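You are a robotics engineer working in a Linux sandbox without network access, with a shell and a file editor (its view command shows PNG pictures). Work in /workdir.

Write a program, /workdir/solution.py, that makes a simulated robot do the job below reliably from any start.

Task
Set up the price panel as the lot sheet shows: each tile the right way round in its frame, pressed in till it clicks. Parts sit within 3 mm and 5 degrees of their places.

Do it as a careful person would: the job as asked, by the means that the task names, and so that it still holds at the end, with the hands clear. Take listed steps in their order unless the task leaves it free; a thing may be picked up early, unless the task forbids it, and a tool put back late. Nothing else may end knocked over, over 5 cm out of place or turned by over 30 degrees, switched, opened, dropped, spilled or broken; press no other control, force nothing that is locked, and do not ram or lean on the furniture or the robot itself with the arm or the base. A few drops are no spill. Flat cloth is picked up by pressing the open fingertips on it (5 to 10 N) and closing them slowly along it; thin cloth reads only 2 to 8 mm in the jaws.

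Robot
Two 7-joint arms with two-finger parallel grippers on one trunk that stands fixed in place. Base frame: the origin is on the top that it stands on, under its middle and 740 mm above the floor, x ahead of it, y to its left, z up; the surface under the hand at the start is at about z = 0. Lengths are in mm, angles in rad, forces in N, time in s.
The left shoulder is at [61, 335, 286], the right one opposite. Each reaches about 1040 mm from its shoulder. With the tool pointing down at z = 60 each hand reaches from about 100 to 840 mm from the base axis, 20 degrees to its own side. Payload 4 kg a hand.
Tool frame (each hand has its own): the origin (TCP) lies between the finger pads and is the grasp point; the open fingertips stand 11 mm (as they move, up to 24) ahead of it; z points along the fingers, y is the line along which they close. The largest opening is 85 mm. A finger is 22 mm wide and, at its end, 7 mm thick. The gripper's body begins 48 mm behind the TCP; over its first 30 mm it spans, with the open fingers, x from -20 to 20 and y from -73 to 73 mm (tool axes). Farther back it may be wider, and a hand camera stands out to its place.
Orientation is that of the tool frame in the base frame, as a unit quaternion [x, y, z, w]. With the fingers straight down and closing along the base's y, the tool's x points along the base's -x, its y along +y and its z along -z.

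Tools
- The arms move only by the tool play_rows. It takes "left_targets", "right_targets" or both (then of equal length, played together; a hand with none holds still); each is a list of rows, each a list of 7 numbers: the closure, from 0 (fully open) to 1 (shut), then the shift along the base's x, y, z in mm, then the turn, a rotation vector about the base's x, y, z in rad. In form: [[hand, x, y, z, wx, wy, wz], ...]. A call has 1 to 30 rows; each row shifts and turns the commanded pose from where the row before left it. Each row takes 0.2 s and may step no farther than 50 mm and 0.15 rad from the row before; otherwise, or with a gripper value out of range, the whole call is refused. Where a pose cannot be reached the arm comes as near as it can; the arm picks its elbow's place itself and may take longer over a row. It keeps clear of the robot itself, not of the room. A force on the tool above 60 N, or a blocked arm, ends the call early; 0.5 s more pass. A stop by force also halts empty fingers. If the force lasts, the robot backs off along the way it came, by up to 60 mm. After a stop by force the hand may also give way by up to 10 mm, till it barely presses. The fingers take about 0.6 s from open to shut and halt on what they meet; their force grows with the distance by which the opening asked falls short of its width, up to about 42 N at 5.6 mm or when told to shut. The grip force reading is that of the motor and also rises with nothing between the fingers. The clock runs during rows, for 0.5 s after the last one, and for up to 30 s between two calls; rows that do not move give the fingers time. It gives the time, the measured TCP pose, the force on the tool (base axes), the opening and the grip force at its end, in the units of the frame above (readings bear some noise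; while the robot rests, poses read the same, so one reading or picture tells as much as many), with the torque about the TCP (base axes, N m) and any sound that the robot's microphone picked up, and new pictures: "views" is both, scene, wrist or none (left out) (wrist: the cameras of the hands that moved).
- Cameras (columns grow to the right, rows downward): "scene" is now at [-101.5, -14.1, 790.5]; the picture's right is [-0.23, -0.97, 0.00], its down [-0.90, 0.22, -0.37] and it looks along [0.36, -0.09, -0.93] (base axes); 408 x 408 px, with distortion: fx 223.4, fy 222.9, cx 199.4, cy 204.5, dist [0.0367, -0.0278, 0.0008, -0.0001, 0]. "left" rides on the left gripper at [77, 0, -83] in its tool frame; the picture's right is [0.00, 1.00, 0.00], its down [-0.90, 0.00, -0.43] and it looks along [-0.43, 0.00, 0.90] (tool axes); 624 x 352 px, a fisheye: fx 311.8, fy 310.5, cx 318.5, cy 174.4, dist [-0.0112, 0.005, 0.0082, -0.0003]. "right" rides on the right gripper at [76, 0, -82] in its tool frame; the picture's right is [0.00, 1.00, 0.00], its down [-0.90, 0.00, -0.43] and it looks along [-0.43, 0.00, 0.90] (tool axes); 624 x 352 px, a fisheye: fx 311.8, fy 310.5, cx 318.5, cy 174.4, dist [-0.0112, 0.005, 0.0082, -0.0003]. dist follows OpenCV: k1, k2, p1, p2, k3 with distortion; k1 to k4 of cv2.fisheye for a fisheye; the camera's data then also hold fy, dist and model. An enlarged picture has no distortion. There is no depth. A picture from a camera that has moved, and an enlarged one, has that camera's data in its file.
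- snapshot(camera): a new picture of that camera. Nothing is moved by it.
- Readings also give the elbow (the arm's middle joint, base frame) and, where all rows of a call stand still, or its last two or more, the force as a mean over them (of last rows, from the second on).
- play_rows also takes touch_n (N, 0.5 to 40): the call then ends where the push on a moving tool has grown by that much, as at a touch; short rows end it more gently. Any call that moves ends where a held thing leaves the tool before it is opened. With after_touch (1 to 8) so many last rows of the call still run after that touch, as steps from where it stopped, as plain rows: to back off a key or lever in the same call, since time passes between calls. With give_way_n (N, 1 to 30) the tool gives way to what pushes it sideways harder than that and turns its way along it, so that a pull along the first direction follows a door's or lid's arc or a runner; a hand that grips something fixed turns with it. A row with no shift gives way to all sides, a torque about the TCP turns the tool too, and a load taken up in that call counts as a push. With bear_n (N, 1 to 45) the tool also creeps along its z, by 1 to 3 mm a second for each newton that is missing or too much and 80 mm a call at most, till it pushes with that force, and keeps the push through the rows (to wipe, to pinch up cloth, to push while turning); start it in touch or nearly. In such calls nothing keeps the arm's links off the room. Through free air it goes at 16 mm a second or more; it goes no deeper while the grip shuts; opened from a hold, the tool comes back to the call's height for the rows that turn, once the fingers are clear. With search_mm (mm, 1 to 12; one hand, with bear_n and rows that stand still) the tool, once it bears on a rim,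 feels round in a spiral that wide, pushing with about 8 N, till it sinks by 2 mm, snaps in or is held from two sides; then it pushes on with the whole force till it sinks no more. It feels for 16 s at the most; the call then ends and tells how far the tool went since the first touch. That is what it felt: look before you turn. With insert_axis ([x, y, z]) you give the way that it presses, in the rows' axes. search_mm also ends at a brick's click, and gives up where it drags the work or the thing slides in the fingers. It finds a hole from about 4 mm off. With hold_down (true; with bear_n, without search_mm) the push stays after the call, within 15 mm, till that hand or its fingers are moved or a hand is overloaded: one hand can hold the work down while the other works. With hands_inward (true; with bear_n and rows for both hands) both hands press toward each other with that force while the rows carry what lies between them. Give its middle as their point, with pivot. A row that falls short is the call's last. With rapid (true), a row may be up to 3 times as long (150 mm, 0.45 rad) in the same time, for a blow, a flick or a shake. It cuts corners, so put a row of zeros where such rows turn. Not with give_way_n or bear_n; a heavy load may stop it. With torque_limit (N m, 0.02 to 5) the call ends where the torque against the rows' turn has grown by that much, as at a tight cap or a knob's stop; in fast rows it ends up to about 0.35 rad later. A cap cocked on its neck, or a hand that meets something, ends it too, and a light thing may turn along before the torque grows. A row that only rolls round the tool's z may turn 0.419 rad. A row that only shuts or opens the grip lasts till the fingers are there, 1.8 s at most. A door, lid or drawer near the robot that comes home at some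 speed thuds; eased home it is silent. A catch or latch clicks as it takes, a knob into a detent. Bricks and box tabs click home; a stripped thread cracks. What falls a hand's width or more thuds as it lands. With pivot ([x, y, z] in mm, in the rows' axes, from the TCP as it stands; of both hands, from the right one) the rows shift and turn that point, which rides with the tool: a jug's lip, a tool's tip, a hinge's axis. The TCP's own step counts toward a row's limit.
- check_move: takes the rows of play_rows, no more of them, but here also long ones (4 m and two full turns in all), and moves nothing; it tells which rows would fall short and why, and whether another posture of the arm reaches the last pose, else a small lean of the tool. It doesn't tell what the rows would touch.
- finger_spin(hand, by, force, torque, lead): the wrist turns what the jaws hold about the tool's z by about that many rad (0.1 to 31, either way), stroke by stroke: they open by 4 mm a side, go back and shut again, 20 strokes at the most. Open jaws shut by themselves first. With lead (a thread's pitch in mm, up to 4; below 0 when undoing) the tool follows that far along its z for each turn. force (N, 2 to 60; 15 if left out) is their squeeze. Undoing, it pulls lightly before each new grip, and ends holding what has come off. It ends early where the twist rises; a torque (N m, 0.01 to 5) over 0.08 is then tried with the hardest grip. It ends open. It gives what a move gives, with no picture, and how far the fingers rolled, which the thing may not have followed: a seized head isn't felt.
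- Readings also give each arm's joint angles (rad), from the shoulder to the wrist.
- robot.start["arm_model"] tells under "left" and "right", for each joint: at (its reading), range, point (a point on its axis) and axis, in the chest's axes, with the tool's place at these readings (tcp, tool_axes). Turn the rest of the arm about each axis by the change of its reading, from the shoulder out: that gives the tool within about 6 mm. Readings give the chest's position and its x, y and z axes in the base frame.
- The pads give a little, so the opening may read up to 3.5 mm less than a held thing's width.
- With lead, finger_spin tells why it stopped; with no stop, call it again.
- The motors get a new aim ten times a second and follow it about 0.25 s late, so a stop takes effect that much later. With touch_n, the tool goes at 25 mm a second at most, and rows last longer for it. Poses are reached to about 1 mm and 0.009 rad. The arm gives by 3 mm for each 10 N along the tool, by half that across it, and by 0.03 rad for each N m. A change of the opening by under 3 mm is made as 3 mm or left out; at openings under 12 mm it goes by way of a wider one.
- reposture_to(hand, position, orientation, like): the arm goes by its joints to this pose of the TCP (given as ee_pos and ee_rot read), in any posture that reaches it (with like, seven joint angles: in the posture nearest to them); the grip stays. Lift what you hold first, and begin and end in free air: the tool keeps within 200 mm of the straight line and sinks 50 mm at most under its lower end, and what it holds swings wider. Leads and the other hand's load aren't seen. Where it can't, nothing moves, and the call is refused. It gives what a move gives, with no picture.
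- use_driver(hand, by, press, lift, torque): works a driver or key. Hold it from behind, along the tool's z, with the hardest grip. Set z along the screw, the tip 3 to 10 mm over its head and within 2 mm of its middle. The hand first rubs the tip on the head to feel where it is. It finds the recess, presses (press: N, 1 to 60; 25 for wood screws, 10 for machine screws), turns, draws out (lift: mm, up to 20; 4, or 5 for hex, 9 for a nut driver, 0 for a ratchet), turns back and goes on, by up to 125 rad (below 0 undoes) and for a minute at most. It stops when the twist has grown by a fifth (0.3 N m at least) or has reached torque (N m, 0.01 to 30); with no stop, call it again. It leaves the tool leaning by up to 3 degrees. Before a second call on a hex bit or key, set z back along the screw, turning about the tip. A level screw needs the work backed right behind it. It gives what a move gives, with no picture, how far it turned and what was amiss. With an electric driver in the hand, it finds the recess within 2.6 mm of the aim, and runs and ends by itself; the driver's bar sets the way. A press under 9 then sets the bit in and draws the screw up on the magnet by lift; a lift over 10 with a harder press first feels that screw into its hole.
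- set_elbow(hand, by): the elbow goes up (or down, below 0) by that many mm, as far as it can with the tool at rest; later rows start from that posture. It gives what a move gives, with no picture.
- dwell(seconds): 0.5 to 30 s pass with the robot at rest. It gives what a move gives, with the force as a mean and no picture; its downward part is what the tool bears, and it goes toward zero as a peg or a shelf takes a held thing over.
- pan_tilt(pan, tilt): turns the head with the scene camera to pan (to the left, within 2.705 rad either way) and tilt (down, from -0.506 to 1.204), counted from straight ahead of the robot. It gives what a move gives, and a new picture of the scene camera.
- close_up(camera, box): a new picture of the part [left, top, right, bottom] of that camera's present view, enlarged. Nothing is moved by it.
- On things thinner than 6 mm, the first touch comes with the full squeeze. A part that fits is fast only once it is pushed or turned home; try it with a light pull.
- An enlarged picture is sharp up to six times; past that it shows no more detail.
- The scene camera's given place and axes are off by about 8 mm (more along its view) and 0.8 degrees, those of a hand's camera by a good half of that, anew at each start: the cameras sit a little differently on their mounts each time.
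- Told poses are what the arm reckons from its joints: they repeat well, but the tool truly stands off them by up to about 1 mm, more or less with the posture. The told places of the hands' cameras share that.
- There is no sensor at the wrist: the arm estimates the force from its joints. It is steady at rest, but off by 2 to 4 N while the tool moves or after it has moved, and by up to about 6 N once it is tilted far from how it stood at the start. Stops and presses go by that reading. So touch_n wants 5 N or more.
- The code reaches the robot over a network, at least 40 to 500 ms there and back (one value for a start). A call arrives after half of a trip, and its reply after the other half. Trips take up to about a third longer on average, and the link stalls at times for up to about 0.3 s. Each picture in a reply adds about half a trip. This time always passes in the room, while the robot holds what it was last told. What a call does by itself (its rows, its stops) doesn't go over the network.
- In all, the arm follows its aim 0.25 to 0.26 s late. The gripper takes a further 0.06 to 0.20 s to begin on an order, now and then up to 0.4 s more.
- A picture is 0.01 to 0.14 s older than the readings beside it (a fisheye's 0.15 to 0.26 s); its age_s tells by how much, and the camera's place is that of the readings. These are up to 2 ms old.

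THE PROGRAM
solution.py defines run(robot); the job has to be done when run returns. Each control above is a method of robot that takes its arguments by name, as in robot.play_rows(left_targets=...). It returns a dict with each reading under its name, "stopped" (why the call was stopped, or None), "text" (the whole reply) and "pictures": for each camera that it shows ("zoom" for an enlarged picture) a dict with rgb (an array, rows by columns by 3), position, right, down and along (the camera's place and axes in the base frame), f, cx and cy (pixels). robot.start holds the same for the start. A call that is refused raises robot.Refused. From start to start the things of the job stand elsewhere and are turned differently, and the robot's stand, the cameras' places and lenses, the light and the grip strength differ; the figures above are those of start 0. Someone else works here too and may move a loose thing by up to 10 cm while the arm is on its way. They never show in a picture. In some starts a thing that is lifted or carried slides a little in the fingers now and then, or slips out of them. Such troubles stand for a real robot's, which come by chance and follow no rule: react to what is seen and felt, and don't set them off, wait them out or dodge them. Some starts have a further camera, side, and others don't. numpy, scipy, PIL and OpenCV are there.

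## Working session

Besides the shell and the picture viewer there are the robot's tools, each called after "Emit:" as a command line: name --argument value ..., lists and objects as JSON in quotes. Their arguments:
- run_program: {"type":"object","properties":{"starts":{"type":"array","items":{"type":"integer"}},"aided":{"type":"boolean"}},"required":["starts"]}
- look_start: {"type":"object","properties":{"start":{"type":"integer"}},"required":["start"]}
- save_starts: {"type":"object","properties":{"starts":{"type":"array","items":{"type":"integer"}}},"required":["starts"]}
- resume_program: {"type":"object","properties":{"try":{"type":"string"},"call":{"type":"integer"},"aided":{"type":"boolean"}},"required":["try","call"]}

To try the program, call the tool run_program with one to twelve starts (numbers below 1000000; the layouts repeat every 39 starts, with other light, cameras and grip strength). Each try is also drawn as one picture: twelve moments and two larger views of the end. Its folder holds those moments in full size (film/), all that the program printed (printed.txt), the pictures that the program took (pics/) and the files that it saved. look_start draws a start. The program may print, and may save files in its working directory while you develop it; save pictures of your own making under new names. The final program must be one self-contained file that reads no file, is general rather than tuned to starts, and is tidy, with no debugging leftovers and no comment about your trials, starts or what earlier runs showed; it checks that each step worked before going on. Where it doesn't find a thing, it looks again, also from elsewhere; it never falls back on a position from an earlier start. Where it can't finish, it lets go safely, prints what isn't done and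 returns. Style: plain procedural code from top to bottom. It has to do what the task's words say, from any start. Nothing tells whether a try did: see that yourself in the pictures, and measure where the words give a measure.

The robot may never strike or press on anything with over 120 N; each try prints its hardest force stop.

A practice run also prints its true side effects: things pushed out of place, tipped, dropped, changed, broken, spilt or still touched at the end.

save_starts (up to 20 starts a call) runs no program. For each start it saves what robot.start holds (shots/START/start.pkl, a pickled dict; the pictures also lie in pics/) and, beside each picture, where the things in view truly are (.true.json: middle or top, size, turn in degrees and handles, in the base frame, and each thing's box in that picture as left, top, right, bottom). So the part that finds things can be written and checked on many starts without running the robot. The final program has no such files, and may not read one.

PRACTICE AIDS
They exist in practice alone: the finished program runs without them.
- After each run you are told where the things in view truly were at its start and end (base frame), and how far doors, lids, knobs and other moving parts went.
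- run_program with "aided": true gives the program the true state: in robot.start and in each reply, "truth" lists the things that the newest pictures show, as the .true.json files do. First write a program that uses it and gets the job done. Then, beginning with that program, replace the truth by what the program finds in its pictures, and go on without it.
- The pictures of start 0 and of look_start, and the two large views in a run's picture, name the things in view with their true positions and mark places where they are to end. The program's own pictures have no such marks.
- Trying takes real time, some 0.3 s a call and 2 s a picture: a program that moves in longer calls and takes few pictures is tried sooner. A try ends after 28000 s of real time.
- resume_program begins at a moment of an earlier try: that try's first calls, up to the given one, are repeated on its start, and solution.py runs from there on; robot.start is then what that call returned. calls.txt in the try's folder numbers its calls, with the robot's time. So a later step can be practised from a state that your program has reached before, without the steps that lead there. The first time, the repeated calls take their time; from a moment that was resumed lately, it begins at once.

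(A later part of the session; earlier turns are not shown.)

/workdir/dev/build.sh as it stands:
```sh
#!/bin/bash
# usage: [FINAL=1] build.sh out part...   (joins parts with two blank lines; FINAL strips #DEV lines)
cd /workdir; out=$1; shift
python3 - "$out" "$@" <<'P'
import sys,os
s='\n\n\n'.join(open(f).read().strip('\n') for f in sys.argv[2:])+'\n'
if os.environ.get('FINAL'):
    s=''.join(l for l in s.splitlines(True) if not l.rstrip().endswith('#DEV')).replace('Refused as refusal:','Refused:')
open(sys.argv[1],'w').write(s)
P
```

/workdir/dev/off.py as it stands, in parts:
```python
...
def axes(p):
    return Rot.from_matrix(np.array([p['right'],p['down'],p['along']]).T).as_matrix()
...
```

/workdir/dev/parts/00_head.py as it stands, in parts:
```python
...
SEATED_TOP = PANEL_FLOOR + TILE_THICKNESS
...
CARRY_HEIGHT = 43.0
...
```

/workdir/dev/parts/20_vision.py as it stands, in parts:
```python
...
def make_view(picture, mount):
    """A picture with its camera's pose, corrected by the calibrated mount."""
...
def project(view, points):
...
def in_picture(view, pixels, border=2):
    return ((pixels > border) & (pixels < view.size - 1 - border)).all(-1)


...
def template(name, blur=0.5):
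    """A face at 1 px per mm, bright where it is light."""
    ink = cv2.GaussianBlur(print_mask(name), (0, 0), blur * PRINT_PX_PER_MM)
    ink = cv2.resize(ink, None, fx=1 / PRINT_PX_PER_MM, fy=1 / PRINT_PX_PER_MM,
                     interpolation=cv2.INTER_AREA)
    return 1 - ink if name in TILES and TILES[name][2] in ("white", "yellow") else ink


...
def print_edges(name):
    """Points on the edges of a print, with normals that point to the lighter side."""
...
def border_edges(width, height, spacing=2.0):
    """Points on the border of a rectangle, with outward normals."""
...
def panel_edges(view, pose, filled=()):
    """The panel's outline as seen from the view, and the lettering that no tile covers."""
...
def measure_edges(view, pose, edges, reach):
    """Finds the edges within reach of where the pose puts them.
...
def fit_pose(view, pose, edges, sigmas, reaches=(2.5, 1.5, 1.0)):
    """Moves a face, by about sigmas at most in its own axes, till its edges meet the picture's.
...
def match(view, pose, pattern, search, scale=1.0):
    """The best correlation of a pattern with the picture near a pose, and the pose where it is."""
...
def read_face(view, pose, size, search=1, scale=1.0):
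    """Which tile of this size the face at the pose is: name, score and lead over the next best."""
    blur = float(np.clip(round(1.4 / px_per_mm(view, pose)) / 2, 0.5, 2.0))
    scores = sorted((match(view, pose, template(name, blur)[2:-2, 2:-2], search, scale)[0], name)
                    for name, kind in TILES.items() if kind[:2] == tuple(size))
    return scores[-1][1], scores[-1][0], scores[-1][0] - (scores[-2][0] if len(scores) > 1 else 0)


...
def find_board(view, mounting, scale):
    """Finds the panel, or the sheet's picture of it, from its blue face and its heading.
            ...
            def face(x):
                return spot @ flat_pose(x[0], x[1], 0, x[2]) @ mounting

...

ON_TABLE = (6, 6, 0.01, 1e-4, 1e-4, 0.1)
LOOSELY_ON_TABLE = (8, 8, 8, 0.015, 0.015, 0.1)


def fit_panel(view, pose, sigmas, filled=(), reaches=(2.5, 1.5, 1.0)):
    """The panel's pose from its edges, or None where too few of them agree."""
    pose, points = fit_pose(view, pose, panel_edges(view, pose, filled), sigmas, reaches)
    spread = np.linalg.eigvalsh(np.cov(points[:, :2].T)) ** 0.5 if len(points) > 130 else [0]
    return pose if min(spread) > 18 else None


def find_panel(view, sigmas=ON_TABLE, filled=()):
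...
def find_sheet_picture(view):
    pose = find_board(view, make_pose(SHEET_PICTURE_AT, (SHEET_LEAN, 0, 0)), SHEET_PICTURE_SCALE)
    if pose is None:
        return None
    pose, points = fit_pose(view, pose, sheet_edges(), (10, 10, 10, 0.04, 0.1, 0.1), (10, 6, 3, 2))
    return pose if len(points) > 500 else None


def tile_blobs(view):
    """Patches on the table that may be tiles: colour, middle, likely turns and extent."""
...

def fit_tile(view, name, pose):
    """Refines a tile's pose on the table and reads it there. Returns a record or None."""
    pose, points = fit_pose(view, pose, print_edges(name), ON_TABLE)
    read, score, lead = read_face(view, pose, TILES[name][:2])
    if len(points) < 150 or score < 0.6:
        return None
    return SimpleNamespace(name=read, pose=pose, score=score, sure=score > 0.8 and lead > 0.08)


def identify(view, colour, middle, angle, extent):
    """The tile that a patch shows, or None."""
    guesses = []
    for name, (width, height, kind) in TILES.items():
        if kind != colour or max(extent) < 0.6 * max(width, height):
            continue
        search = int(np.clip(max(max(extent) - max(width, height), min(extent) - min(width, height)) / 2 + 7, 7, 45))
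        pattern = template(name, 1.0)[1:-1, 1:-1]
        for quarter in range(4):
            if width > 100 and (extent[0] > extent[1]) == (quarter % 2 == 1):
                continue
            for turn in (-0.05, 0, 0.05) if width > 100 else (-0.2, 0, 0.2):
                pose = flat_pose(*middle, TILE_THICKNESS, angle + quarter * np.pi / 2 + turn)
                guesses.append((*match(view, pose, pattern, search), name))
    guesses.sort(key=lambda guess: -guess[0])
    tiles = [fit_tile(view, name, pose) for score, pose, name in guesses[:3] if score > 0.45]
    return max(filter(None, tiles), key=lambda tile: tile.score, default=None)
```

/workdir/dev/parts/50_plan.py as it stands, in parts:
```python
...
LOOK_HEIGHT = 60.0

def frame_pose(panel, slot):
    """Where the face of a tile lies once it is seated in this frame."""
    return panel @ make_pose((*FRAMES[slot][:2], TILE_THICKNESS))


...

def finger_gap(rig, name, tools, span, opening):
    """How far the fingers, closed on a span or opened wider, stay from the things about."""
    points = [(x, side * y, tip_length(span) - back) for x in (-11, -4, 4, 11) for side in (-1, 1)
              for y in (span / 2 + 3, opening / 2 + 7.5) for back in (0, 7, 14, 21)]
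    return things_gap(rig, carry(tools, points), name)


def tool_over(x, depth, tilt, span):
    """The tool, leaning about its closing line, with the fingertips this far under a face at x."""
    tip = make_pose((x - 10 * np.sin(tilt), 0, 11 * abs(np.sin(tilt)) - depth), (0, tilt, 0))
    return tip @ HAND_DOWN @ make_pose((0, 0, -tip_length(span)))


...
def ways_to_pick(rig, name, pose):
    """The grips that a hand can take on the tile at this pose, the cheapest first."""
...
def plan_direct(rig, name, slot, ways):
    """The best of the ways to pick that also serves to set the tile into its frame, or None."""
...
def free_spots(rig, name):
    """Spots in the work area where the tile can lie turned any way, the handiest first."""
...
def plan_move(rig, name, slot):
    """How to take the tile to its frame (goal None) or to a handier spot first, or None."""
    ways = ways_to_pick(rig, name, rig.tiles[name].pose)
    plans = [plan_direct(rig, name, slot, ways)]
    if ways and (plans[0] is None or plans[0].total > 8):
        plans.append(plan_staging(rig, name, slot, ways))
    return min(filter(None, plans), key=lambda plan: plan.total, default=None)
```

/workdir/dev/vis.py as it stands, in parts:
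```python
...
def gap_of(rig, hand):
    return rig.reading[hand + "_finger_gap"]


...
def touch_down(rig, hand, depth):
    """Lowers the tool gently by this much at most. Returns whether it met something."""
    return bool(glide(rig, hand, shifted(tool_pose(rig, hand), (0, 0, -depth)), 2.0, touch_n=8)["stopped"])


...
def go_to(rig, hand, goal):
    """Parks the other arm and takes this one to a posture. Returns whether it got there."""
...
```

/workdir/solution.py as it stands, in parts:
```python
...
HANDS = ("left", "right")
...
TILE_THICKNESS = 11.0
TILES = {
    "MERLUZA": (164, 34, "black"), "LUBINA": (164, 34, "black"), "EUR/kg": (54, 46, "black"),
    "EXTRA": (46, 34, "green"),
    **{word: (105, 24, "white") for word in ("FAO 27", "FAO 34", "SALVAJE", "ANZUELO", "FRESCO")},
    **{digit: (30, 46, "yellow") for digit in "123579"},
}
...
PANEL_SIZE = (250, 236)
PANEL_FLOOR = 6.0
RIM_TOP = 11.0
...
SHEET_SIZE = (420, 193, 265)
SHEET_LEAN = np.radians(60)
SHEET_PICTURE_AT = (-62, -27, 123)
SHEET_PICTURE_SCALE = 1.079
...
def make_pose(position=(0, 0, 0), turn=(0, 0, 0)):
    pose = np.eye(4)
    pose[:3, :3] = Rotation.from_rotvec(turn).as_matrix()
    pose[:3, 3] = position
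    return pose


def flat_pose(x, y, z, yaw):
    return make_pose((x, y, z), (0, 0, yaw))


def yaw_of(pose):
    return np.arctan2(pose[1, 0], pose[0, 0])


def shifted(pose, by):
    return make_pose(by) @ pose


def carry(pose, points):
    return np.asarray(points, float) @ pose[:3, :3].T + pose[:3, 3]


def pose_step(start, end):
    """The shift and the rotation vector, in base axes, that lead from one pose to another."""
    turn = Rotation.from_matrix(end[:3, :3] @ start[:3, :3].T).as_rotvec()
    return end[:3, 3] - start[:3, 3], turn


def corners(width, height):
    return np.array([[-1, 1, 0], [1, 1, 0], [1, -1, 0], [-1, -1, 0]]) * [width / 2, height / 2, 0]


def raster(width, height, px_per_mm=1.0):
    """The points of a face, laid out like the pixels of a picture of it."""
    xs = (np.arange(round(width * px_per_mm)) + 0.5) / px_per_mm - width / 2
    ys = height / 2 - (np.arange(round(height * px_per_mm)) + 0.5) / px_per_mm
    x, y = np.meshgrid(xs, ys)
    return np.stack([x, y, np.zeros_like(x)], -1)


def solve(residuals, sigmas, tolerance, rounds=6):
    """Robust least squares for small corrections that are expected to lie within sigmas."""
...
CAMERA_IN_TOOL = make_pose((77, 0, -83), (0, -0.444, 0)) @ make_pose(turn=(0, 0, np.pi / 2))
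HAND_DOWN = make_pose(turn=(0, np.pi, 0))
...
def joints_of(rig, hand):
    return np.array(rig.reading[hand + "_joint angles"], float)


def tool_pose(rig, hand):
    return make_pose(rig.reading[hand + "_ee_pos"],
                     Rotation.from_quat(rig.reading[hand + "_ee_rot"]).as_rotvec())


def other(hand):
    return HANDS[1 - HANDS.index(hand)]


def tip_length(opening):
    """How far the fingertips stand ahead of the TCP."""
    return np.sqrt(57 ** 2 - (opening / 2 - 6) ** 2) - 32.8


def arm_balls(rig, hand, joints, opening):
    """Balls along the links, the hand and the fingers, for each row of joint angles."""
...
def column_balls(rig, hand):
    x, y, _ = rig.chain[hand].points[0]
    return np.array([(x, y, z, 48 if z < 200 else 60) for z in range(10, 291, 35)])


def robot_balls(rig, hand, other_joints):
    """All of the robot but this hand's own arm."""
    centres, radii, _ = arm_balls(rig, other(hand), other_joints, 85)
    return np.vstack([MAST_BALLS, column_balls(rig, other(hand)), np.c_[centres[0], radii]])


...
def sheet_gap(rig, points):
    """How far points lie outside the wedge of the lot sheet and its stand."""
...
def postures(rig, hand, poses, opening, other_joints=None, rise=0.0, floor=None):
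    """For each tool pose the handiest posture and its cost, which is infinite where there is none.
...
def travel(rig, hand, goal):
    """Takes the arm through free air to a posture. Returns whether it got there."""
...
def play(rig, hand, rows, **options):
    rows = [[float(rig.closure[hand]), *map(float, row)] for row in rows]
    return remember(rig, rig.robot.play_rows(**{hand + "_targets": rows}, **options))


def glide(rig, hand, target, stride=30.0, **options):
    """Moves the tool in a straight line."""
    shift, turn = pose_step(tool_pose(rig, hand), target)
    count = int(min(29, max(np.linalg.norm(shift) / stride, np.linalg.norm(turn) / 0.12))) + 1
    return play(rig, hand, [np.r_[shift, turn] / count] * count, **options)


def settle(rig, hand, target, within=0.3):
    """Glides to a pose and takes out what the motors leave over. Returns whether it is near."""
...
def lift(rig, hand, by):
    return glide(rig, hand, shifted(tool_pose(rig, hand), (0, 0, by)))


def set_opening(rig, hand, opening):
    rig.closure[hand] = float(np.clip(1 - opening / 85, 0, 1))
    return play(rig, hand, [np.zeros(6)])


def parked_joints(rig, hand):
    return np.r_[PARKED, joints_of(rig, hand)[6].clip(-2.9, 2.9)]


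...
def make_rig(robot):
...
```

```bash
cd /workdir; python - <<'EOF'
p='dev/parts/20_vision.py'; s=open(p).read()
a=s.index("def fit_tile"); b=s.index("def identify")
s=s[:a]+'''def fit_tile(view, name, pose, sigmas=ON_TABLE, reaches=(2.5, 1.5, 1.0)):
    """Refines a tile's pose and reads it there. Returns a record or None."""
    pose, points = fit_pose(view, pose, print_edges(name), sigmas, reaches)
    read, score, lead = read_face(view, pose, TILES[name][:2])
    if len(points) < 150 or score < 0.6:
        return None
    return SimpleNamespace(name=read, pose=pose, score=score, sure=score > 0.8 and lead > 0.08)


def best_of(tiles):
    return max(filter(None, tiles), key=lambda tile: tile.score, default=None)


'''+s[b:]
s=s.replace('''    tiles = [fit_tile(view, name, pose) for score, pose, name in guesses[:3] if score > 0.45]
    return max(filter(None, tiles), key=lambda tile: tile.score, default=None)''','''    return best_of(fit_tile(view, name, pose) for score, pose, name in guesses[:3] if score > 0.45)''')
s=s.replace("LOOSELY_ON_TABLE = (8, 8, 8, 0.015, 0.015, 0.1)\n","LOOSELY_ON_TABLE = (8, 8, 8, 0.015, 0.015, 0.1)\nANY_WAY = (8, 8, 8, 0.2, 0.15, 0.1)\n")
s=s.replace("find_board(view, make_pose(SHEET_PICTURE_AT, (SHEET_LEAN, 0, 0)), SHEET_PICTURE_SCALE)","find_board(view, PICTURE_ON_SHEET, SHEET_PICTURE_SCALE)")
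s=s.replace("ON_TABLE = (6, 6, 0.01, 1e-4, 1e-4, 0.1)\n","PICTURE_ON_SHEET = make_pose(SHEET_PICTURE_AT, (SHEET_LEAN, 0, 0))\n\n# How far a fit may shift and turn a face, in the face's own axes.\nON_TABLE = (6, 6, 0.01, 1e-4, 1e-4, 0.1)\n",1)
open(p,'w').write(s)
p='dev/parts/50_plan.py'; s=open(p).read()
a=s.index("def frame_pose"); b=s.index("def finger_gap")
moved=s[a:b]; s=s[:a]+s[b:]
open(p,'w').write(s)
open('/tmp/moved.txt','w').write(moved)
EOF
cat > dev/parts/40_look.py <<'EOF'
# ---------------------------------------------------------------- what lies on the table

def frame_pose(panel, slot):
    """Where the face of a tile lies once it is seated in this frame."""
    return panel @ make_pose((*FRAMES[slot][:2], TILE_THICKNESS))


def at_height(pose, height):
    return flat_pose(*pose[:2, 3], height, yaw_of(pose))


def filled_frames(rig):
    return [FRAMES[slot] for slot in rig.seated]


def things_gap(rig, points, but):
    """How far each set of points stays from the panel and from all tiles but the named one."""
    boxes = [(at_height(rig.panel, RIM_TOP), PANEL_SIZE)]
    boxes += [(tile.pose, TILES[name][:2]) for name, tile in rig.tiles.items() if name != but]
    boxes += [(frame_pose(rig.panel, slot), FRAMES[slot][2:]) for slot in rig.seated]
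    gaps = []
    for pose, size in boxes:
        local = carry(np.linalg.inv(pose), points)
        beside = (np.abs(local[..., :2]) - np.divide(size, 2)).max(-1)
        gaps.append(np.maximum(beside, 4 * local[..., 2]).min(-1))
    return np.min(gaps, 0)


def footprint(name, pose):
    """Points on the table under a tile's outline."""
    return carry(pose, border_edges(*TILES[name][:2], 6.0)[0]) * [1, 1, 0]


def is_known(rig, name):
    return name in rig.tiles and rig.tiles[name].sure


def note_tile(rig, tile):
    """Enters a sighting, unless it is a doubtful one of a tile or a place that is known better."""
    if tile is None or tile.name in rig.seated.values():
        return
    rivals = [known for known in rig.tiles.values() if known.name == tile.name
              or np.linalg.norm(known.pose[:3, 3] - tile.pose[:3, 3]) < 10]
    if tile.sure or not any(known.sure for known in rivals):
        for known in rivals:
            if known.name != tile.name and known.sure is not None:
                del rig.tiles[known.name]
        rig.tiles[tile.name] = tile
    if tile.sure:
        rig.spots.append(tile.pose[:2, 3])


def note_tiles(rig, view):
    """Enters the tiles that the view shows on the table."""
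    for colour, middle, angle, extent in tile_blobs(view):
        spot = np.array([[*middle, TILE_THICKNESS]])
        on_panel = (np.abs(carry(np.linalg.inv(rig.panel), spot)[0, :2]) < np.divide(PANEL_SIZE, 2)).all()
        if not on_panel and passes_sheet(rig, view.pose[:3, 3], spot)[0]:
            note_tile(rig, identify(view, colour, middle, angle, extent))


def locate_tile(rig, view, name, guess, search, turns):
    """Finds a tile near a guess, be it on the table or on top of something. Returns a record or None."""
    pattern = template(name, 1.0)[1:-1, 1:-1]
    matches = [match(view, guess @ flat_pose(0, 0, 0, turn), pattern, search) for turn in turns]
    eye, tiles = view.pose[:3, 3], []
    for score, pose in sorted(matches, key=lambda found: -found[0])[:1 + len(turns) // 20]:
        ray = (pose[:3, 3] - eye) / (pose[2, 3] - eye[2])
        flat, *raised = (flat_pose(*(eye + ray * (z - eye[2])), yaw_of(pose)) for z in (TILE_THICKNESS, 17, 23, 29))
        tile = fit_tile(view, name, flat)
        if tile is None or not tile.sure or things_gap(rig, footprint(name, tile.pose), name) < -1.5:
            tile = best_of([tile, *(fit_tile(view, name, start, ANY_WAY, (4, 2.5, 1.5, 1)) for start in (pose, *raised))])
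        if tile and tile.name == name and 8 < tile.pose[2, 3] < 45:
            tiles.append(tile)
    return best_of(tiles)


# ---------------------------------------------------------------- looking

def snapshot(rig, hand):
    """A picture from a hand's camera, with the parts of the robot that may hide things in it."""
    view = make_view(rig.robot.snapshot(camera=hand)["pictures"][hand], rig.mount[hand])
    centres, radii, _ = arm_balls(rig, hand, joints_of(rig, hand), gap_of(rig, hand))
    apart = np.linalg.norm(centres[0] - view.pose[:3, 3], axis=1) > radii + 25
    view.hand = hand
    view.balls = np.vstack([robot_balls(rig, hand, joints_of(rig, other(hand))), column_balls(rig, hand),
                            np.c_[centres[0], radii][apart]])
    keep(rig, view)  #DEV
    return view


def close_up(rig, view, points, border=8):
    """An enlarged picture of the part of the hand camera's present view that holds the points."""
    pixels = project(view, points)
    middle = (pixels.min(0) + pixels.max(0)) / 2
    half = np.minimum(np.maximum(np.ptp(pixels, axis=0) / 2 + border, 40), view.size / 2 - 1)
    middle = np.clip(middle, half, view.size - 1 - half)
    box = [int(value) for value in (*(middle - half), *(middle + half))]
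    return make_view(rig.robot.close_up(camera=view.hand, box=box)["pictures"]["zoom"], rig.mount[view.hand])


def passes_sheet(rig, eyes, points):
    if rig.sheet is None:
        return np.ones(len(points - eyes), bool)
    return sheet_gap(rig, eyes + np.linspace(0, 1, 30)[:, None, None] * (points - eyes)).min(0) > 0


def passes_balls(balls, eyes, points):
    eyes, lines = np.broadcast_arrays(eyes, points - eyes)
    to_balls = balls[:, :3] - eyes[:, None]
    along = ((to_balls * lines[:, None]).sum(2) / (lines ** 2).sum(1)[:, None]).clip(0, 1)
    return (np.linalg.norm(to_balls - along[..., None] * lines[:, None], axis=2) > balls[:, 3]).all(1)


def well_seen(rig, view, points):
    """Whether a tile at each of these points would show whole and large enough to be read."""
    eye = view.pose[:3, 3]
    fineness = view.focal[0] * (eye[2] - points[:, 2]) / ((points - eye) ** 2).sum(1)
    return ((fineness > 0.48) & in_picture(view, project(view, points), 35) & passes_sheet(rig, eye, points)
            & passes_balls(view.balls + [0, 0, 0, 10], eye, points))


def look_at(rig, face, distance, earlier, hands=HANDS):
    """Brings a camera before a face, placed unlike in the earlier views. Returns its view or None."""
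    cameras, costs = [], []
    for lean in (0, 0.3, 0.6, 0.9):
        for bearing in np.arange(8 if lean else 1) * np.pi / 4:
            side = make_pose(turn=(lean * np.cos(bearing), lean * np.sin(bearing), 0))
            for roll in np.arange(8) * np.pi / 4:
                aim = face @ side @ flat_pose(0, 0, 0, roll)
                for stretch in (1.0, 1.3):
                    cameras.append(aim @ make_pose((0, 0, distance * stretch), (np.pi - 0.1, 0, 0)))
                    costs.append(2.5 * lean + 4 * (stretch - 1))
    cameras, costs = np.array(cameras), np.array(costs) + rig.random.uniform(0, 0.2, len(costs))
    for view in earlier:
        apart = Rotation.from_matrix(view.pose[:3, :3].T @ cameras[:, :3, :3]).magnitude()
        costs += 4 * np.clip(1 - apart / 1.5, 0, 1)
    target, choices = carry(face, [[0, 0, 12]]), []
    for hand in hands:
        balls = np.vstack([robot_balls(rig, hand, parked_joints(rig, other(hand))), column_balls(rig, hand)])
        clear = passes_balls(balls + [0, 0, 0, 12], cameras[:, :3, 3], target) & passes_sheet(rig, cameras[:, :3, 3], target)
        if clear.any():
            joints, efforts = postures(rig, hand, cameras[clear] @ np.linalg.inv(CAMERA_IN_TOOL), 85, floor=60)
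            totals = costs[clear] + efforts + 1.0 * (hand != rig.active)
            choices += [(totals[k], hand, joints[k]) for k in np.argsort(totals)[:3] if totals[k] < np.inf]
    for total, hand, joints in sorted(choices, key=lambda choice: choice[0])[:3]:
        if go_to(rig, hand, joints):
            print(f"  look {hand} at {face[:3, 3].round()} cost {total:.1f} t={rig.reading['t']}")  #DEV
            set_opening(rig, hand, 85)
            earlier.append(snapshot(rig, hand))
            return earlier[-1]
    print("  no look at", face[:3, 3].round())  #DEV
    return None


def note_panel(rig, pose):
    if pose is not None:
        rig.panel = at_height(pose, PANEL_FLOOR)
        rig.spots.append(pose[:2, 3])
    return pose is not None


def note_sheet(rig, picture):
    if picture is not None:
        foot = at_height(picture, 0) @ make_pose((-SHEET_PICTURE_AT[0], -SHEET_PICTURE_AT[1], 0))
        rig.sheet = foot
        rig.spots.append(foot[:2, 3])
    return picture is not None


def find_panel_and_sheet(rig):
    """Looks round from above, first by turning the raised hands and then from other places."""
    def inspect(view):
        if rig.panel is None:
            note_panel(rig, find_panel(view, LOOSELY_ON_TABLE))
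        if rig.sheet is None:
            note_sheet(rig, find_sheet_picture(view))
        return rig.panel is not None and rig.sheet is not None

    for hand in HANDS:
        lift(rig, hand, max(10, 370 - tool_pose(rig, hand)[2, 3]))
    for turn in (0, 1.57, 1.57):
        for hand in HANDS:
            joints = joints_of(rig, hand)
            joints[6] -= turn * np.sign(rig.chain[hand].at[6])
            if (turn == 0 or travel(rig, hand, joints)) and inspect(snapshot(rig, hand)):
                return True
    earlier = []
    for spot in 2 * [(300, -100), (600, -100), (450, -330), (450, 300)]:
        view = look_at(rig, flat_pose(*spot, 60, 0), 450, earlier)
        if view and inspect(view):
            return True
    return False


def find_panel_again(rig):
    """Measures the panel anew. Returns the view in which it was found, or None."""
    earlier = []
    for distance in (330, 420, 420, 500):
        view = look_at(rig, rig.panel, distance, earlier)
        if view and note_panel(rig, find_panel(view, filled=filled_frames(rig))):
            return view
    return None


def calibrate(rig, hand):
    """Finds how the hand's camera truly sits, from views of the panel taken several ways round.

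    Returns the views, corrected, or None.
    """
    earlier, sightings = [], []
    for _ in range(7):
        view = look_at(rig, rig.panel, 320, earlier, [hand])
        pose = view and find_panel(view, LOOSELY_ON_TABLE)
        if pose is None:
            continue
        sightings = sightings[-2:] + [(view, measure_edges(view, pose, panel_edges(view, pose), 2.0)[0])]
        rig.panel = at_height(pose, PANEL_FLOOR)
        if len(sightings) < 3:
            continue

        def misfits(x):
            mount, panel = make_pose(x[:3], x[3:6]), rig.panel @ flat_pose(x[6], x[7], 0, x[8])
            return [distances(SimpleNamespace(**{**vars(view), "pose": view.pose @ mount}), panel) - x[9]
                    for view, distances in sightings]

        x, _ = solve(lambda x: np.concatenate(misfits(x)), (8, 8, 12, 0.02, 0.02, 0.02, 20, 20, 0.1, 0.3), 0.1, 10)
        print("  mount", hand, x.round(3), [round(np.percentile(np.abs(m), 70), 2) for m in misfits(x)])  #DEV
        if max(np.percentile(np.abs(misfit), 70) for misfit in misfits(x)) < 0.6:
            rig.mount[hand] = make_pose(x[:3], x[3:6])
            note_panel(rig, rig.panel @ flat_pose(x[6], x[7], 0, x[8]))
            for view in earlier:
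                view.pose = view.pose @ rig.mount[hand]
            return earlier
    return None


def read_sheet(rig):
    """The tile that the lot sheet shows in each frame that could be read."""
    wanted, earlier, scale = {}, [], SHEET_PICTURE_SCALE
    for distance in (330, 300, 400, 300, 400):
        view = look_at(rig, rig.sheet @ PICTURE_ON_SHEET, distance, earlier)
        picture = view and find_sheet_picture(view)
        if not note_sheet(rig, picture):
            continue
        zoom = close_up(rig, view, carry(picture, corners(*PANEL_SIZE) * scale))
        for slot, (x, y, *size) in enumerate(FRAMES):
            name, score, lead = read_face(zoom, picture @ make_pose((x * scale, y * scale, 0)), size, 3, scale)
            print(f"   read {name} {score:.2f} {lead:.2f}", end="")  #DEV
            if score > 0.7 and lead > 0.08:
                wanted[slot] = name
        print()  #DEV
        if len(wanted) == len(FRAMES):
            break
    return wanted


def search_table(rig, names, earlier):
    """Looks over the table, outward from what is known on it, till the named tiles are found."""
    grid = raster(1800, 1800, 1 / 36) + [*rig.panel[:2, 3], TILE_THICKNESS]
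    cells = grid.reshape(-1, 3)
    feet = np.array([(0, 0)] + [rig.chain[hand].points[0, :2] for hand in HANDS])
    from_feet = np.linalg.norm(cells[:, None, :2] - feet, axis=2).min(1)
    unseen = 1.0 * ((from_feet > 65) & (from_feet < 1100) & (sheet_gap(rig, cells) > 10)
                    & (carry(np.linalg.inv(rig.sheet), cells)[:, 1] < SHEET_SIZE[1] / 2))
    for view in earlier:
        note_tiles(rig, view)
        unseen[well_seen(rig, view, cells)] *= 0.1
    for _ in range(20):
        print("  missing", [name for name in names if not is_known(rig, name)])  #DEV
        if all(is_known(rig, name) for name in names):
            break
        from_known = np.linalg.norm(cells[:, None, :2] - np.array(rig.spots), axis=2).min(1)
        promise = unseen * np.exp(-from_known / 100)
        promise *= ndimage.gaussian_filter(promise.reshape(grid.shape[:2]), 2.0).ravel() ** 2
        target = cells[promise.argmax()]
        doubts = [rig.tiles[name] for name in names if name in rig.tiles and rig.tiles[name].sure is False]
        if doubts:
            target = rig.tiles.pop(doubts[0].name).pose[:3, 3]
        unseen[np.linalg.norm(cells - target, axis=1) < 80] *= 0.3
        view = look_at(rig, make_pose(target), 260 if doubts else 360, [])
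        if view:
            note_tiles(rig, view)
            unseen[well_seen(rig, view, cells)] *= 0.1


def find_tile_again(rig, name):
    """Looks for a tile round where it was last, and then all over the table."""
    earlier = []
    last = rig.tiles.pop(name).pose if name in rig.tiles else None
    for distance in () if last is None else (300, 380, 300):
        view = look_at(rig, at_height(last, TILE_THICKNESS), distance, earlier)
        if view is None:
            continue
        note_panel(rig, find_panel(view, filled=filled_frames(rig)))
        note_tiles(rig, view)
        if not is_known(rig, name) or things_gap(rig, footprint(name, rig.tiles[name].pose), name) < 0:
            note_tile(rig, locate_tile(rig, view, name, at_height(last, 17), 110, np.arange(90) * np.pi / 45))
        if is_known(rig, name):
            return
    search_table(rig, [name], earlier)
EOF
cat > dev/parts/60_job.py <<'EOF'
# ---------------------------------------------------------------- handling a tile

def lose_track(rig, name, pose):
    """Marks a tile as having to be looked for again, round this pose."""
    rig.tiles[name] = SimpleNamespace(name=name, pose=pose, sure=None)


def holds(rig, hand, span):
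    return span - 5 < gap_of(rig, hand) < span + 2


def take_hold(rig, hand, name, in_hand):
    """Records where the tile sits in the tool's frame."""
    rig.in_hand[hand] = in_hand
    rig.load[hand] = carry(in_hand, corners(*TILES[name][:2]) - [0, 0, TILE_THICKNESS])


def let_go(rig, hand, name, span):
    """Opens the fingers round a tile that rests on something, and raises the hand clear of it."""
    pose = tool_pose(rig, hand) @ rig.in_hand[hand]
    if holds(rig, hand, span):
        rig.tiles[name] = SimpleNamespace(name=name, pose=pose, sure=True)
        set_opening(rig, hand, span + 8)
    else:
        print(f"{name} has slipped out of the fingers")
        lose_track(rig, name, pose)
    rig.in_hand[hand], rig.load[hand] = None, np.zeros((0, 3))
    lift(rig, hand, 24)


def pick_up(rig, name, plan):
    """Looks at the tile from close by, grips it and lifts it. Returns whether the hand holds it."""
    hand, grip, expected = plan.hand, plan.grip, rig.tiles[name].pose
    if not go_to(rig, hand, plan.joints):
        return False
    set_opening(rig, hand, grip.span + 10)
    view = snapshot(rig, hand)
    note_tiles(rig, view)
    tile = locate_tile(rig, view, name, expected, 14, (-0.1, 0, 0.1))
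    if tile is None or not tile.sure:
        print("  not there", tile and tile.score)  #DEV
        lose_track(rig, name, rig.tiles[name].pose if name in rig.tiles else expected)
        return False
    note_tile(rig, tile)
    shift, turn = pose_step(expected, tile.pose)
    tool = tile.pose @ grip.pose
    print(f"  seen {tile.score:.2f} off {shift.round(1)} {np.degrees(turn).round(1)} room {finger_gap(rig, name, tool[None], grip.span, grip.span + 10)[0]:.1f}", true_error(rig, name, tile.pose))  #DEV
    if (np.linalg.norm(shift) > 8 or np.linalg.norm(turn) > 0.12
            or finger_gap(rig, name, tool[None], grip.span, grip.span + 10)[0] < -1.5):
        return False
    reached = settle(rig, hand, shifted(tool, (0, 0, 12)))
    if reached:
        glide(rig, hand, tool, 4.0, touch_n=10)
        reached = tool_pose(rig, hand)[2, 3] < tool[2, 3] + 2
    if reached:
        set_opening(rig, hand, 0)
    print(f"  grip {reached} gap {gap_of(rig, hand)} at {pose_step(tool, tool_pose(rig, hand))[0].round(1)}")  #DEV
    if not reached or not holds(rig, hand, grip.span):
        set_opening(rig, hand, grip.span + 10)
        lift(rig, hand, LOOK_HEIGHT)
        lose_track(rig, name, tile.pose)
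        return False
    take_hold(rig, hand, name, np.linalg.inv(tool_pose(rig, hand)) @ tile.pose)
    lift(rig, hand, max(20, CARRY_HEIGHT - tile.pose[2, 3]))
    if not holds(rig, hand, grip.span):
        let_go(rig, hand, name, grip.span)
    return rig.in_hand[hand] is not None


def carry_over(rig, hand, span, goal):
    """Takes the held tile to just above a pose. Returns whether it is there and still held."""
    joints, cost = postures(rig, hand, [goal @ np.linalg.inv(rig.in_hand[hand])], span + 8, CARRY_HEIGHT - goal[2, 3])
    return cost[0] < np.inf and travel(rig, hand, joints[0]) and holds(rig, hand, span)


def lay_down(rig, hand, name, span, goals):
    """Lays the held tile on the first of these poses that it gets to, or else where it is."""
    arrived = any(holds(rig, hand, span) and carry_over(rig, hand, span, goal) for goal in goals)
    if holds(rig, hand, span):
        touch_down(rig, hand, (tool_pose(rig, hand) @ rig.in_hand[hand])[2, 3] - TILE_THICKNESS + 1.5)
    let_go(rig, hand, name, span)
    pose = rig.tiles[name].pose
    print("  laid", arrived, pose[:3, 3].round(1))  #DEV
    if arrived and pose[2, 3] < TILE_THICKNESS + 4:
        rig.tiles[name].pose = at_height(pose, TILE_THICKNESS)
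    else:
        lose_track(rig, name, pose)
    lift(rig, hand, 20)


def measure_held(rig, view, name):
    """Measures how the tile sits in the fingers now. Returns whether it could."""
    tool = tool_pose(rig, view.hand)
    guess = tool @ rig.in_hand[view.hand]
    zoom = close_up(rig, view, carry(guess, corners(*TILES[name][:2])), 12)
    keep(rig, zoom)  #DEV
    fits = []
    for pitch in (0, 0.1, -0.1, 0.2, -0.2, 0.35, -0.35):
        start = match(zoom, guess @ make_pose(turn=(0, pitch, 0)), template(name), 12)[1]
        pose, points = fit_pose(zoom, start, print_edges(name), (3, 3, 3, 0.02, 0.1, 0.03))
        fits.append((len(points), pose))
        if len(points) > 400:
            break
    count, pose = max(fits, key=lambda fit: fit[0])
    print(f"  held {count}/{len(fits)}", *[v.round(2) for v in pose_step(np.eye(4), np.linalg.inv(guess) @ pose)], true_error(rig, name, pose))  #DEV
    if count > 220:
        take_hold(rig, view.hand, name, np.linalg.inv(tool) @ pose)
    return count > 220


def set_in(rig, hand, name, span, slot):
    """Sets the held tile into its frame and lets go. Returns False if it has not let go."""
    for _ in range(3):
        if not carry_over(rig, hand, span, frame_pose(rig.panel, slot)):
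            return False
        view = snapshot(rig, hand)
        if not measure_held(rig, view, name):
            return False
        panel = fit_panel(view, rig.panel, (4, 4, 3, 0.01, 0.01, 0.02), filled_frames(rig), (5, 2.5, 1.5, 1))
        print("  panel", panel is not None and [v.round(3) for v in pose_step(rig.panel, panel)], panel is not None and true_error(rig, "price panel", panel))  #DEV
        if not note_panel(rig, panel):
            return False
        frame = at_height(frame_pose(panel, slot), frame_pose(panel, slot)[2, 3])
        shift, turn = pose_step(tool_pose(rig, hand) @ rig.in_hand[hand], frame)
        if np.linalg.norm(shift[:2]) > 6 or np.linalg.norm(turn) > 0.1:
            continue
        if not settle(rig, hand, shifted(frame, (0, 0, 7)) @ np.linalg.inv(rig.in_hand[hand]), 0.4):
            return False
        touched = touch_down(rig, hand, 10)
        proud = (tool_pose(rig, hand) @ rig.in_hand[hand])[2, 3] - frame[2, 3]
        print(f"  set in: touched {touched} proud {proud:.1f}")  #DEV
        if proud < 2.6 or not holds(rig, hand, span):
            let_go(rig, hand, name, span)
            return True
        lift(rig, hand, CARRY_HEIGHT - SEATED_TOP)
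    return False


def lies_in_frame(rig, name, slot):
    shift, turn = pose_step(frame_pose(rig.panel, slot), rig.tiles[name].pose)
    return np.linalg.norm(shift[:2]) < 2.5 and shift[2] < 5 and abs(turn[2]) < 0.06


def press_home(rig, name, slot):
    """Presses the tile with the closed fingertips. Returns whether it clicked in."""
    x, y, _ = frame_pose(rig.panel, slot)[:3, 3]
    choices = []
    for hand in HANDS:
        yaws = yaw_of(tool_pose(rig, hand) @ HAND_DOWN) + np.arange(12) * np.pi / 6
        tools = [flat_pose(x, y, SEATED_TOP + tip_length(0), yaw) @ HAND_DOWN for yaw in yaws]
        joints, costs = postures(rig, hand, tools, 0, 16)
        choices.append((costs.min() + 2 * (hand != rig.active), hand, joints[costs.argmin()]))
    cost, hand, joints = min(choices, key=lambda choice: choice[0])
    set_opening(rig, hand, 0)
    if cost == np.inf or not go_to(rig, hand, joints):
        return False
    if touch_down(rig, hand, 19):
        print(f"  top {tool_pose(rig, hand)[2, 3] - tip_length(0):.1f}", end="")  #DEV
        for force, rows in ((30, 8), (45, 10)):
            play(rig, hand, [np.zeros(6)] * rows, bear_n=force)
            print(f"  bear {force}: top {tool_pose(rig, hand)[2, 3] - tip_length(0):.1f} F {rig.reading[hand + '_ft_force']}")  #DEV
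            if rig.clicked:
                break
    lift(rig, hand, 35)
    return rig.clicked


def drag(rig, name):
    """Slides a tile that no grip fits to a handier place, with the closed fingertips on its face."""
    pose, (width, _, _) = rig.tiles[name].pose, TILES[name]
    outline, choices = footprint(name, pose), []
    least = min(5, things_gap(rig, outline, name) - 0.5)
    for bearing in np.arange(16) * np.pi / 8:
        pull = 70 * np.array([np.cos(bearing), np.sin(bearing), 0])
        way = outline + np.linspace(0.1, 1, 10)[:, None, None] * pull
        room = np.minimum(things_gap(rig, way, name), sheet_gap(rig, way).min(1))
        if room.min() < least:
            continue
        spot = carry(pose, [[np.sign(pull @ pose[:3, 0]) * (width / 2 - 15), 0, 0]])[0]
        leans = [(yaw, tilt) for yaw in np.arange(16) * np.pi / 8 for tilt in (0, 0.5, 0.8, 1.0, 1.1)]
        tools = np.array([flat_pose(*spot, yaw) @ tool_over(0, 0, tilt, 0) for yaw, tilt in leans])
        gain = np.linalg.norm(spot + pull - rig.panel[:3, 3]) / 30 - min(room[-1], 20) / 10
        for hand in HANDS:
            joints, costs = postures(rig, hand, tools, 0, 25)
            costs += postures(rig, hand, shifted(tools, pull), 0)[1] + 2 * np.array(leans)[:, 1] + gain
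            choices.append((costs.min(), hand, joints[costs.argmin()], pull))
    cost, hand, joints, pull = min(choices, key=lambda choice: choice[0], default=(np.inf, None, None, None))
    print("  drag", cost, hand, pull)  #DEV
    if cost < np.inf and go_to(rig, hand, joints):
        set_opening(rig, hand, 0)
        if touch_down(rig, hand, 28):
            lift(rig, hand, -2)
            print("  force", rig.reading[hand + "_ft_force"], tool_pose(rig, hand)[:3, 3])  #DEV
            glide(rig, hand, shifted(tool_pose(rig, hand), pull), 6.0)
            print("  force", rig.reading[hand + "_ft_force"], tool_pose(rig, hand)[:3, 3])  #DEV
            pose = shifted(pose, pull)
        lift(rig, hand, 50)
    lose_track(rig, name, pose)


def seat_tile(rig, name, slot):
    """Works on one tile till it has clicked into its frame. Returns whether it has."""
    rig.clicked, may_press = False, True
    for _ in range(8):
        if not is_known(rig, name):
            find_tile_again(rig, name)
            if not is_known(rig, name):
                return False
            print("  found", rig.tiles[name].pose[:3, 3].round(1), rig.tiles[name].pose[:3, 2].round(2), true_error(rig, name, rig.tiles[name].pose))  #DEV
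        origin = rig.tiles[name].pose
        if lies_in_frame(rig, name, slot) and may_press:
            if press_home(rig, name, slot):
                del rig.tiles[name]
                rig.seated[slot] = name
                return True
            may_press = False
            lose_track(rig, name, origin)
            continue
        plan = plan_move(rig, name, slot)
        print(f"{name} t={rig.reading['t']} at {origin[:3, 3].round()}", plan and (plan.hand, plan.grip.span, plan.grip.tilt, round(plan.total, 1), plan.goal is not None and plan.goal[:2, 3].round()))  #DEV
        if plan is None:
            drag(rig, name)
        elif pick_up(rig, name, plan):
            hand, span, may_press = plan.hand, plan.grip.span, True
            if plan.goal is not None:
                lay_down(rig, hand, name, span, [plan.goal, origin])
            elif not set_in(rig, hand, name, span, slot):
                spots = free_spots(rig, name)[:3]
                lay_down(rig, hand, name, span, [origin] * (origin[2, 3] < TILE_THICKNESS + 2)
                         + [flat_pose(*spot[:2], TILE_THICKNESS, yaw_of(origin)) for spot in spots])
                if is_known(rig, name):
                    find_panel_again(rig)
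    return False


# ---------------------------------------------------------------- the job

def easiest(rig, wanted, slots):
    def effort(slot):
        name = wanted[slot]
        plan = is_known(rig, name) and plan_direct(rig, name, slot, ways_to_pick(rig, name, rig.tiles[name].pose))
        return plan.total if plan else np.inf

    return min(slots, key=effort)


def check_panel(rig):
    """Looks whether each tile that was pressed in sits in its frame, and strikes off the others."""
    doubtful, earlier = dict(rig.seated), []
    for _ in range(3):
        view = doubtful and look_at(rig, rig.panel, 300, earlier)
        if not view or not note_panel(rig, find_panel(view, filled=filled_frames(rig))):
            continue
        for slot, name in list(doubtful.items()):
            frame = frame_pose(rig.panel, slot)
            tile = fit_tile(view, name, frame)
            print(f"   {name}:", tile and (round(tile.score, 2), pose_step(frame, tile.pose)[0][:2].round(1).tolist()), end="")  #DEV
            if tile and tile.name == name and np.linalg.norm(pose_step(frame, tile.pose)[0]) < 2.5:
                del doubtful[slot]
        print()  #DEV
    for slot, name in doubtful.items():
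        del rig.seated[slot]
        lose_track(rig, name, frame_pose(rig.panel, slot))


def set_up_panel(rig):
    """Does the job. Returns a list of what is not done."""
    if not find_panel_and_sheet(rig):
        return ["nothing is set up: the panel or the lot sheet was not found"]
    views = []
    for hand in HANDS:
        taken = calibrate(rig, hand)
        if taken is None:
            return [f"nothing is set up: the {hand} camera could not be calibrated on the panel"]
        views += taken
    wanted = read_sheet(rig)
    print("The sheet shows:", ", ".join(wanted[slot] for slot in sorted(wanted)))
    search_table(rig, wanted.values(), views)
    print("panel", true_error(rig, "price panel", rig.panel), "sheet", true_error(rig, "lot sheet", rig.sheet))  #DEV
    for name, tile in rig.tiles.items(): print("  ", name, tile.pose[:2, 3].round(), round(tile.score, 2), tile.sure, true_error(rig, name, tile.pose))  #DEV
    for _ in range(3):
        waiting = [slot for slot in wanted if slot not in rig.seated]
        if not waiting:
            break
        while waiting:
            slot = easiest(rig, wanted, waiting)
            waiting.remove(slot)
            seat_tile(rig, wanted[slot], slot)
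        check_panel(rig)
    return [f"{wanted[slot]} is not in its frame" if slot in wanted else f"frame {slot + 1} could not be read on the sheet"
            for slot in range(len(FRAMES)) if slot not in rig.seated]


def run(robot):
    rig = make_rig(robot)
    undone = set_up_panel(rig)
    print("Not done: " + "; ".join(undone) if undone else "All tiles are pressed into their frames.")
    print("t", rig.reading["t"])  #DEV
EOF
cat > dev/parts/80_dev.py <<'EOF'
import pickle, os  #DEV
def keep(rig, view):  #DEV
    rig.kept = getattr(rig, "kept", 0) + 1  #DEV
    os.makedirs("views", exist_ok=True)  #DEV
    d = {**vars(view), "rgb": view.rgb.astype(np.uint8), "grey": None, "t": rig.reading["t"], "panel": rig.panel, "sheet": rig.sheet, "seated": dict(rig.seated), "in_hand": dict(rig.in_hand), "tools": {h: tool_pose(rig, h) for h in HANDS}, "tiles": {n: t.pose for n, t in rig.tiles.items()}}  #DEV
    d["rgb"] = cv2.imencode(".png", d["rgb"])[1]  #DEV
    pickle.dump(d, open(f"views/{rig.kept:03d}.pkl", "wb"))  #DEV
    print(f"[v{rig.kept}]", end="")  #DEV
def true_error(rig, name, pose):  #DEV
    return ""  #DEV
EOF
python - <<'EOF'
import re
p='/workdir/dev/parts/80_dev.py'
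EOF
dev/build.sh solution.py dev/parts/[0-9]*; python -c "import solution"; python -m pyflakes solution.py 2>&1 | head
```

```text
python3.13: No module named pyflakes
```

```bash
cd /workdir; python - <<'EOF'
p='dev/parts/80_dev.py'; s=open(p).read()
a=s.index("def true_error")
s=s[:a]+'''TRUE_NAMES = {'hake tile':'MERLUZA','sea bass tile':'LUBINA','grade tile':'EXTRA','northern zone tile':'FAO 27','central zone tile':'FAO 34','wild caught tile':'SALVAJE','line caught tile':'ANZUELO','fresh tile':'FRESCO','number one tile':'1','number two tile':'2','number three tile':'3','number five tile':'5','number seven tile':'7','number nine tile':'9','unit tile':'EUR/kg'}  #DEV
TRUTH = {}  #DEV
def spy(reply):  #DEV
    for t in reply.get("truth") or []: TRUTH[TRUE_NAMES.get(t["name"], t["name"])] = t  #DEV
    return reply  #DEV
def true_error(rig, name, pose):  #DEV
    t = TRUTH.get(name)  #DEV
    if t is None or "centre" not in t: return ""  #DEV
    e = pose[:3, 3] - t["centre"] - np.array([0, 0, 5 if name in TILES else 2 if "panel" in name else -133])  #DEV
    return f"ERR {e.round(1).tolist()} {(np.degrees(yaw_of(pose)) - t['yaw'] + 180) % 360 - 180:.1f} tilt {t.get('tilt')}"  #DEV
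'''
open(p,'w').write(s)
p='dev/parts/40_look.py'; s=open(p).read()
s=s.replace('''    view = make_view(rig.robot.snapshot(camera=hand)["pictures"][hand], rig.mount[hand])
''','''    reply = rig.robot.snapshot(camera=hand)
    spy(reply)  #DEV
    view = make_view(reply["pictures"][hand], rig.mount[hand])
''')
open(p,'w').write(s)
EOF
dev/build.sh solution.py dev/parts/[0-9]*; python -c "import solution"
```

```text
(no output)
```

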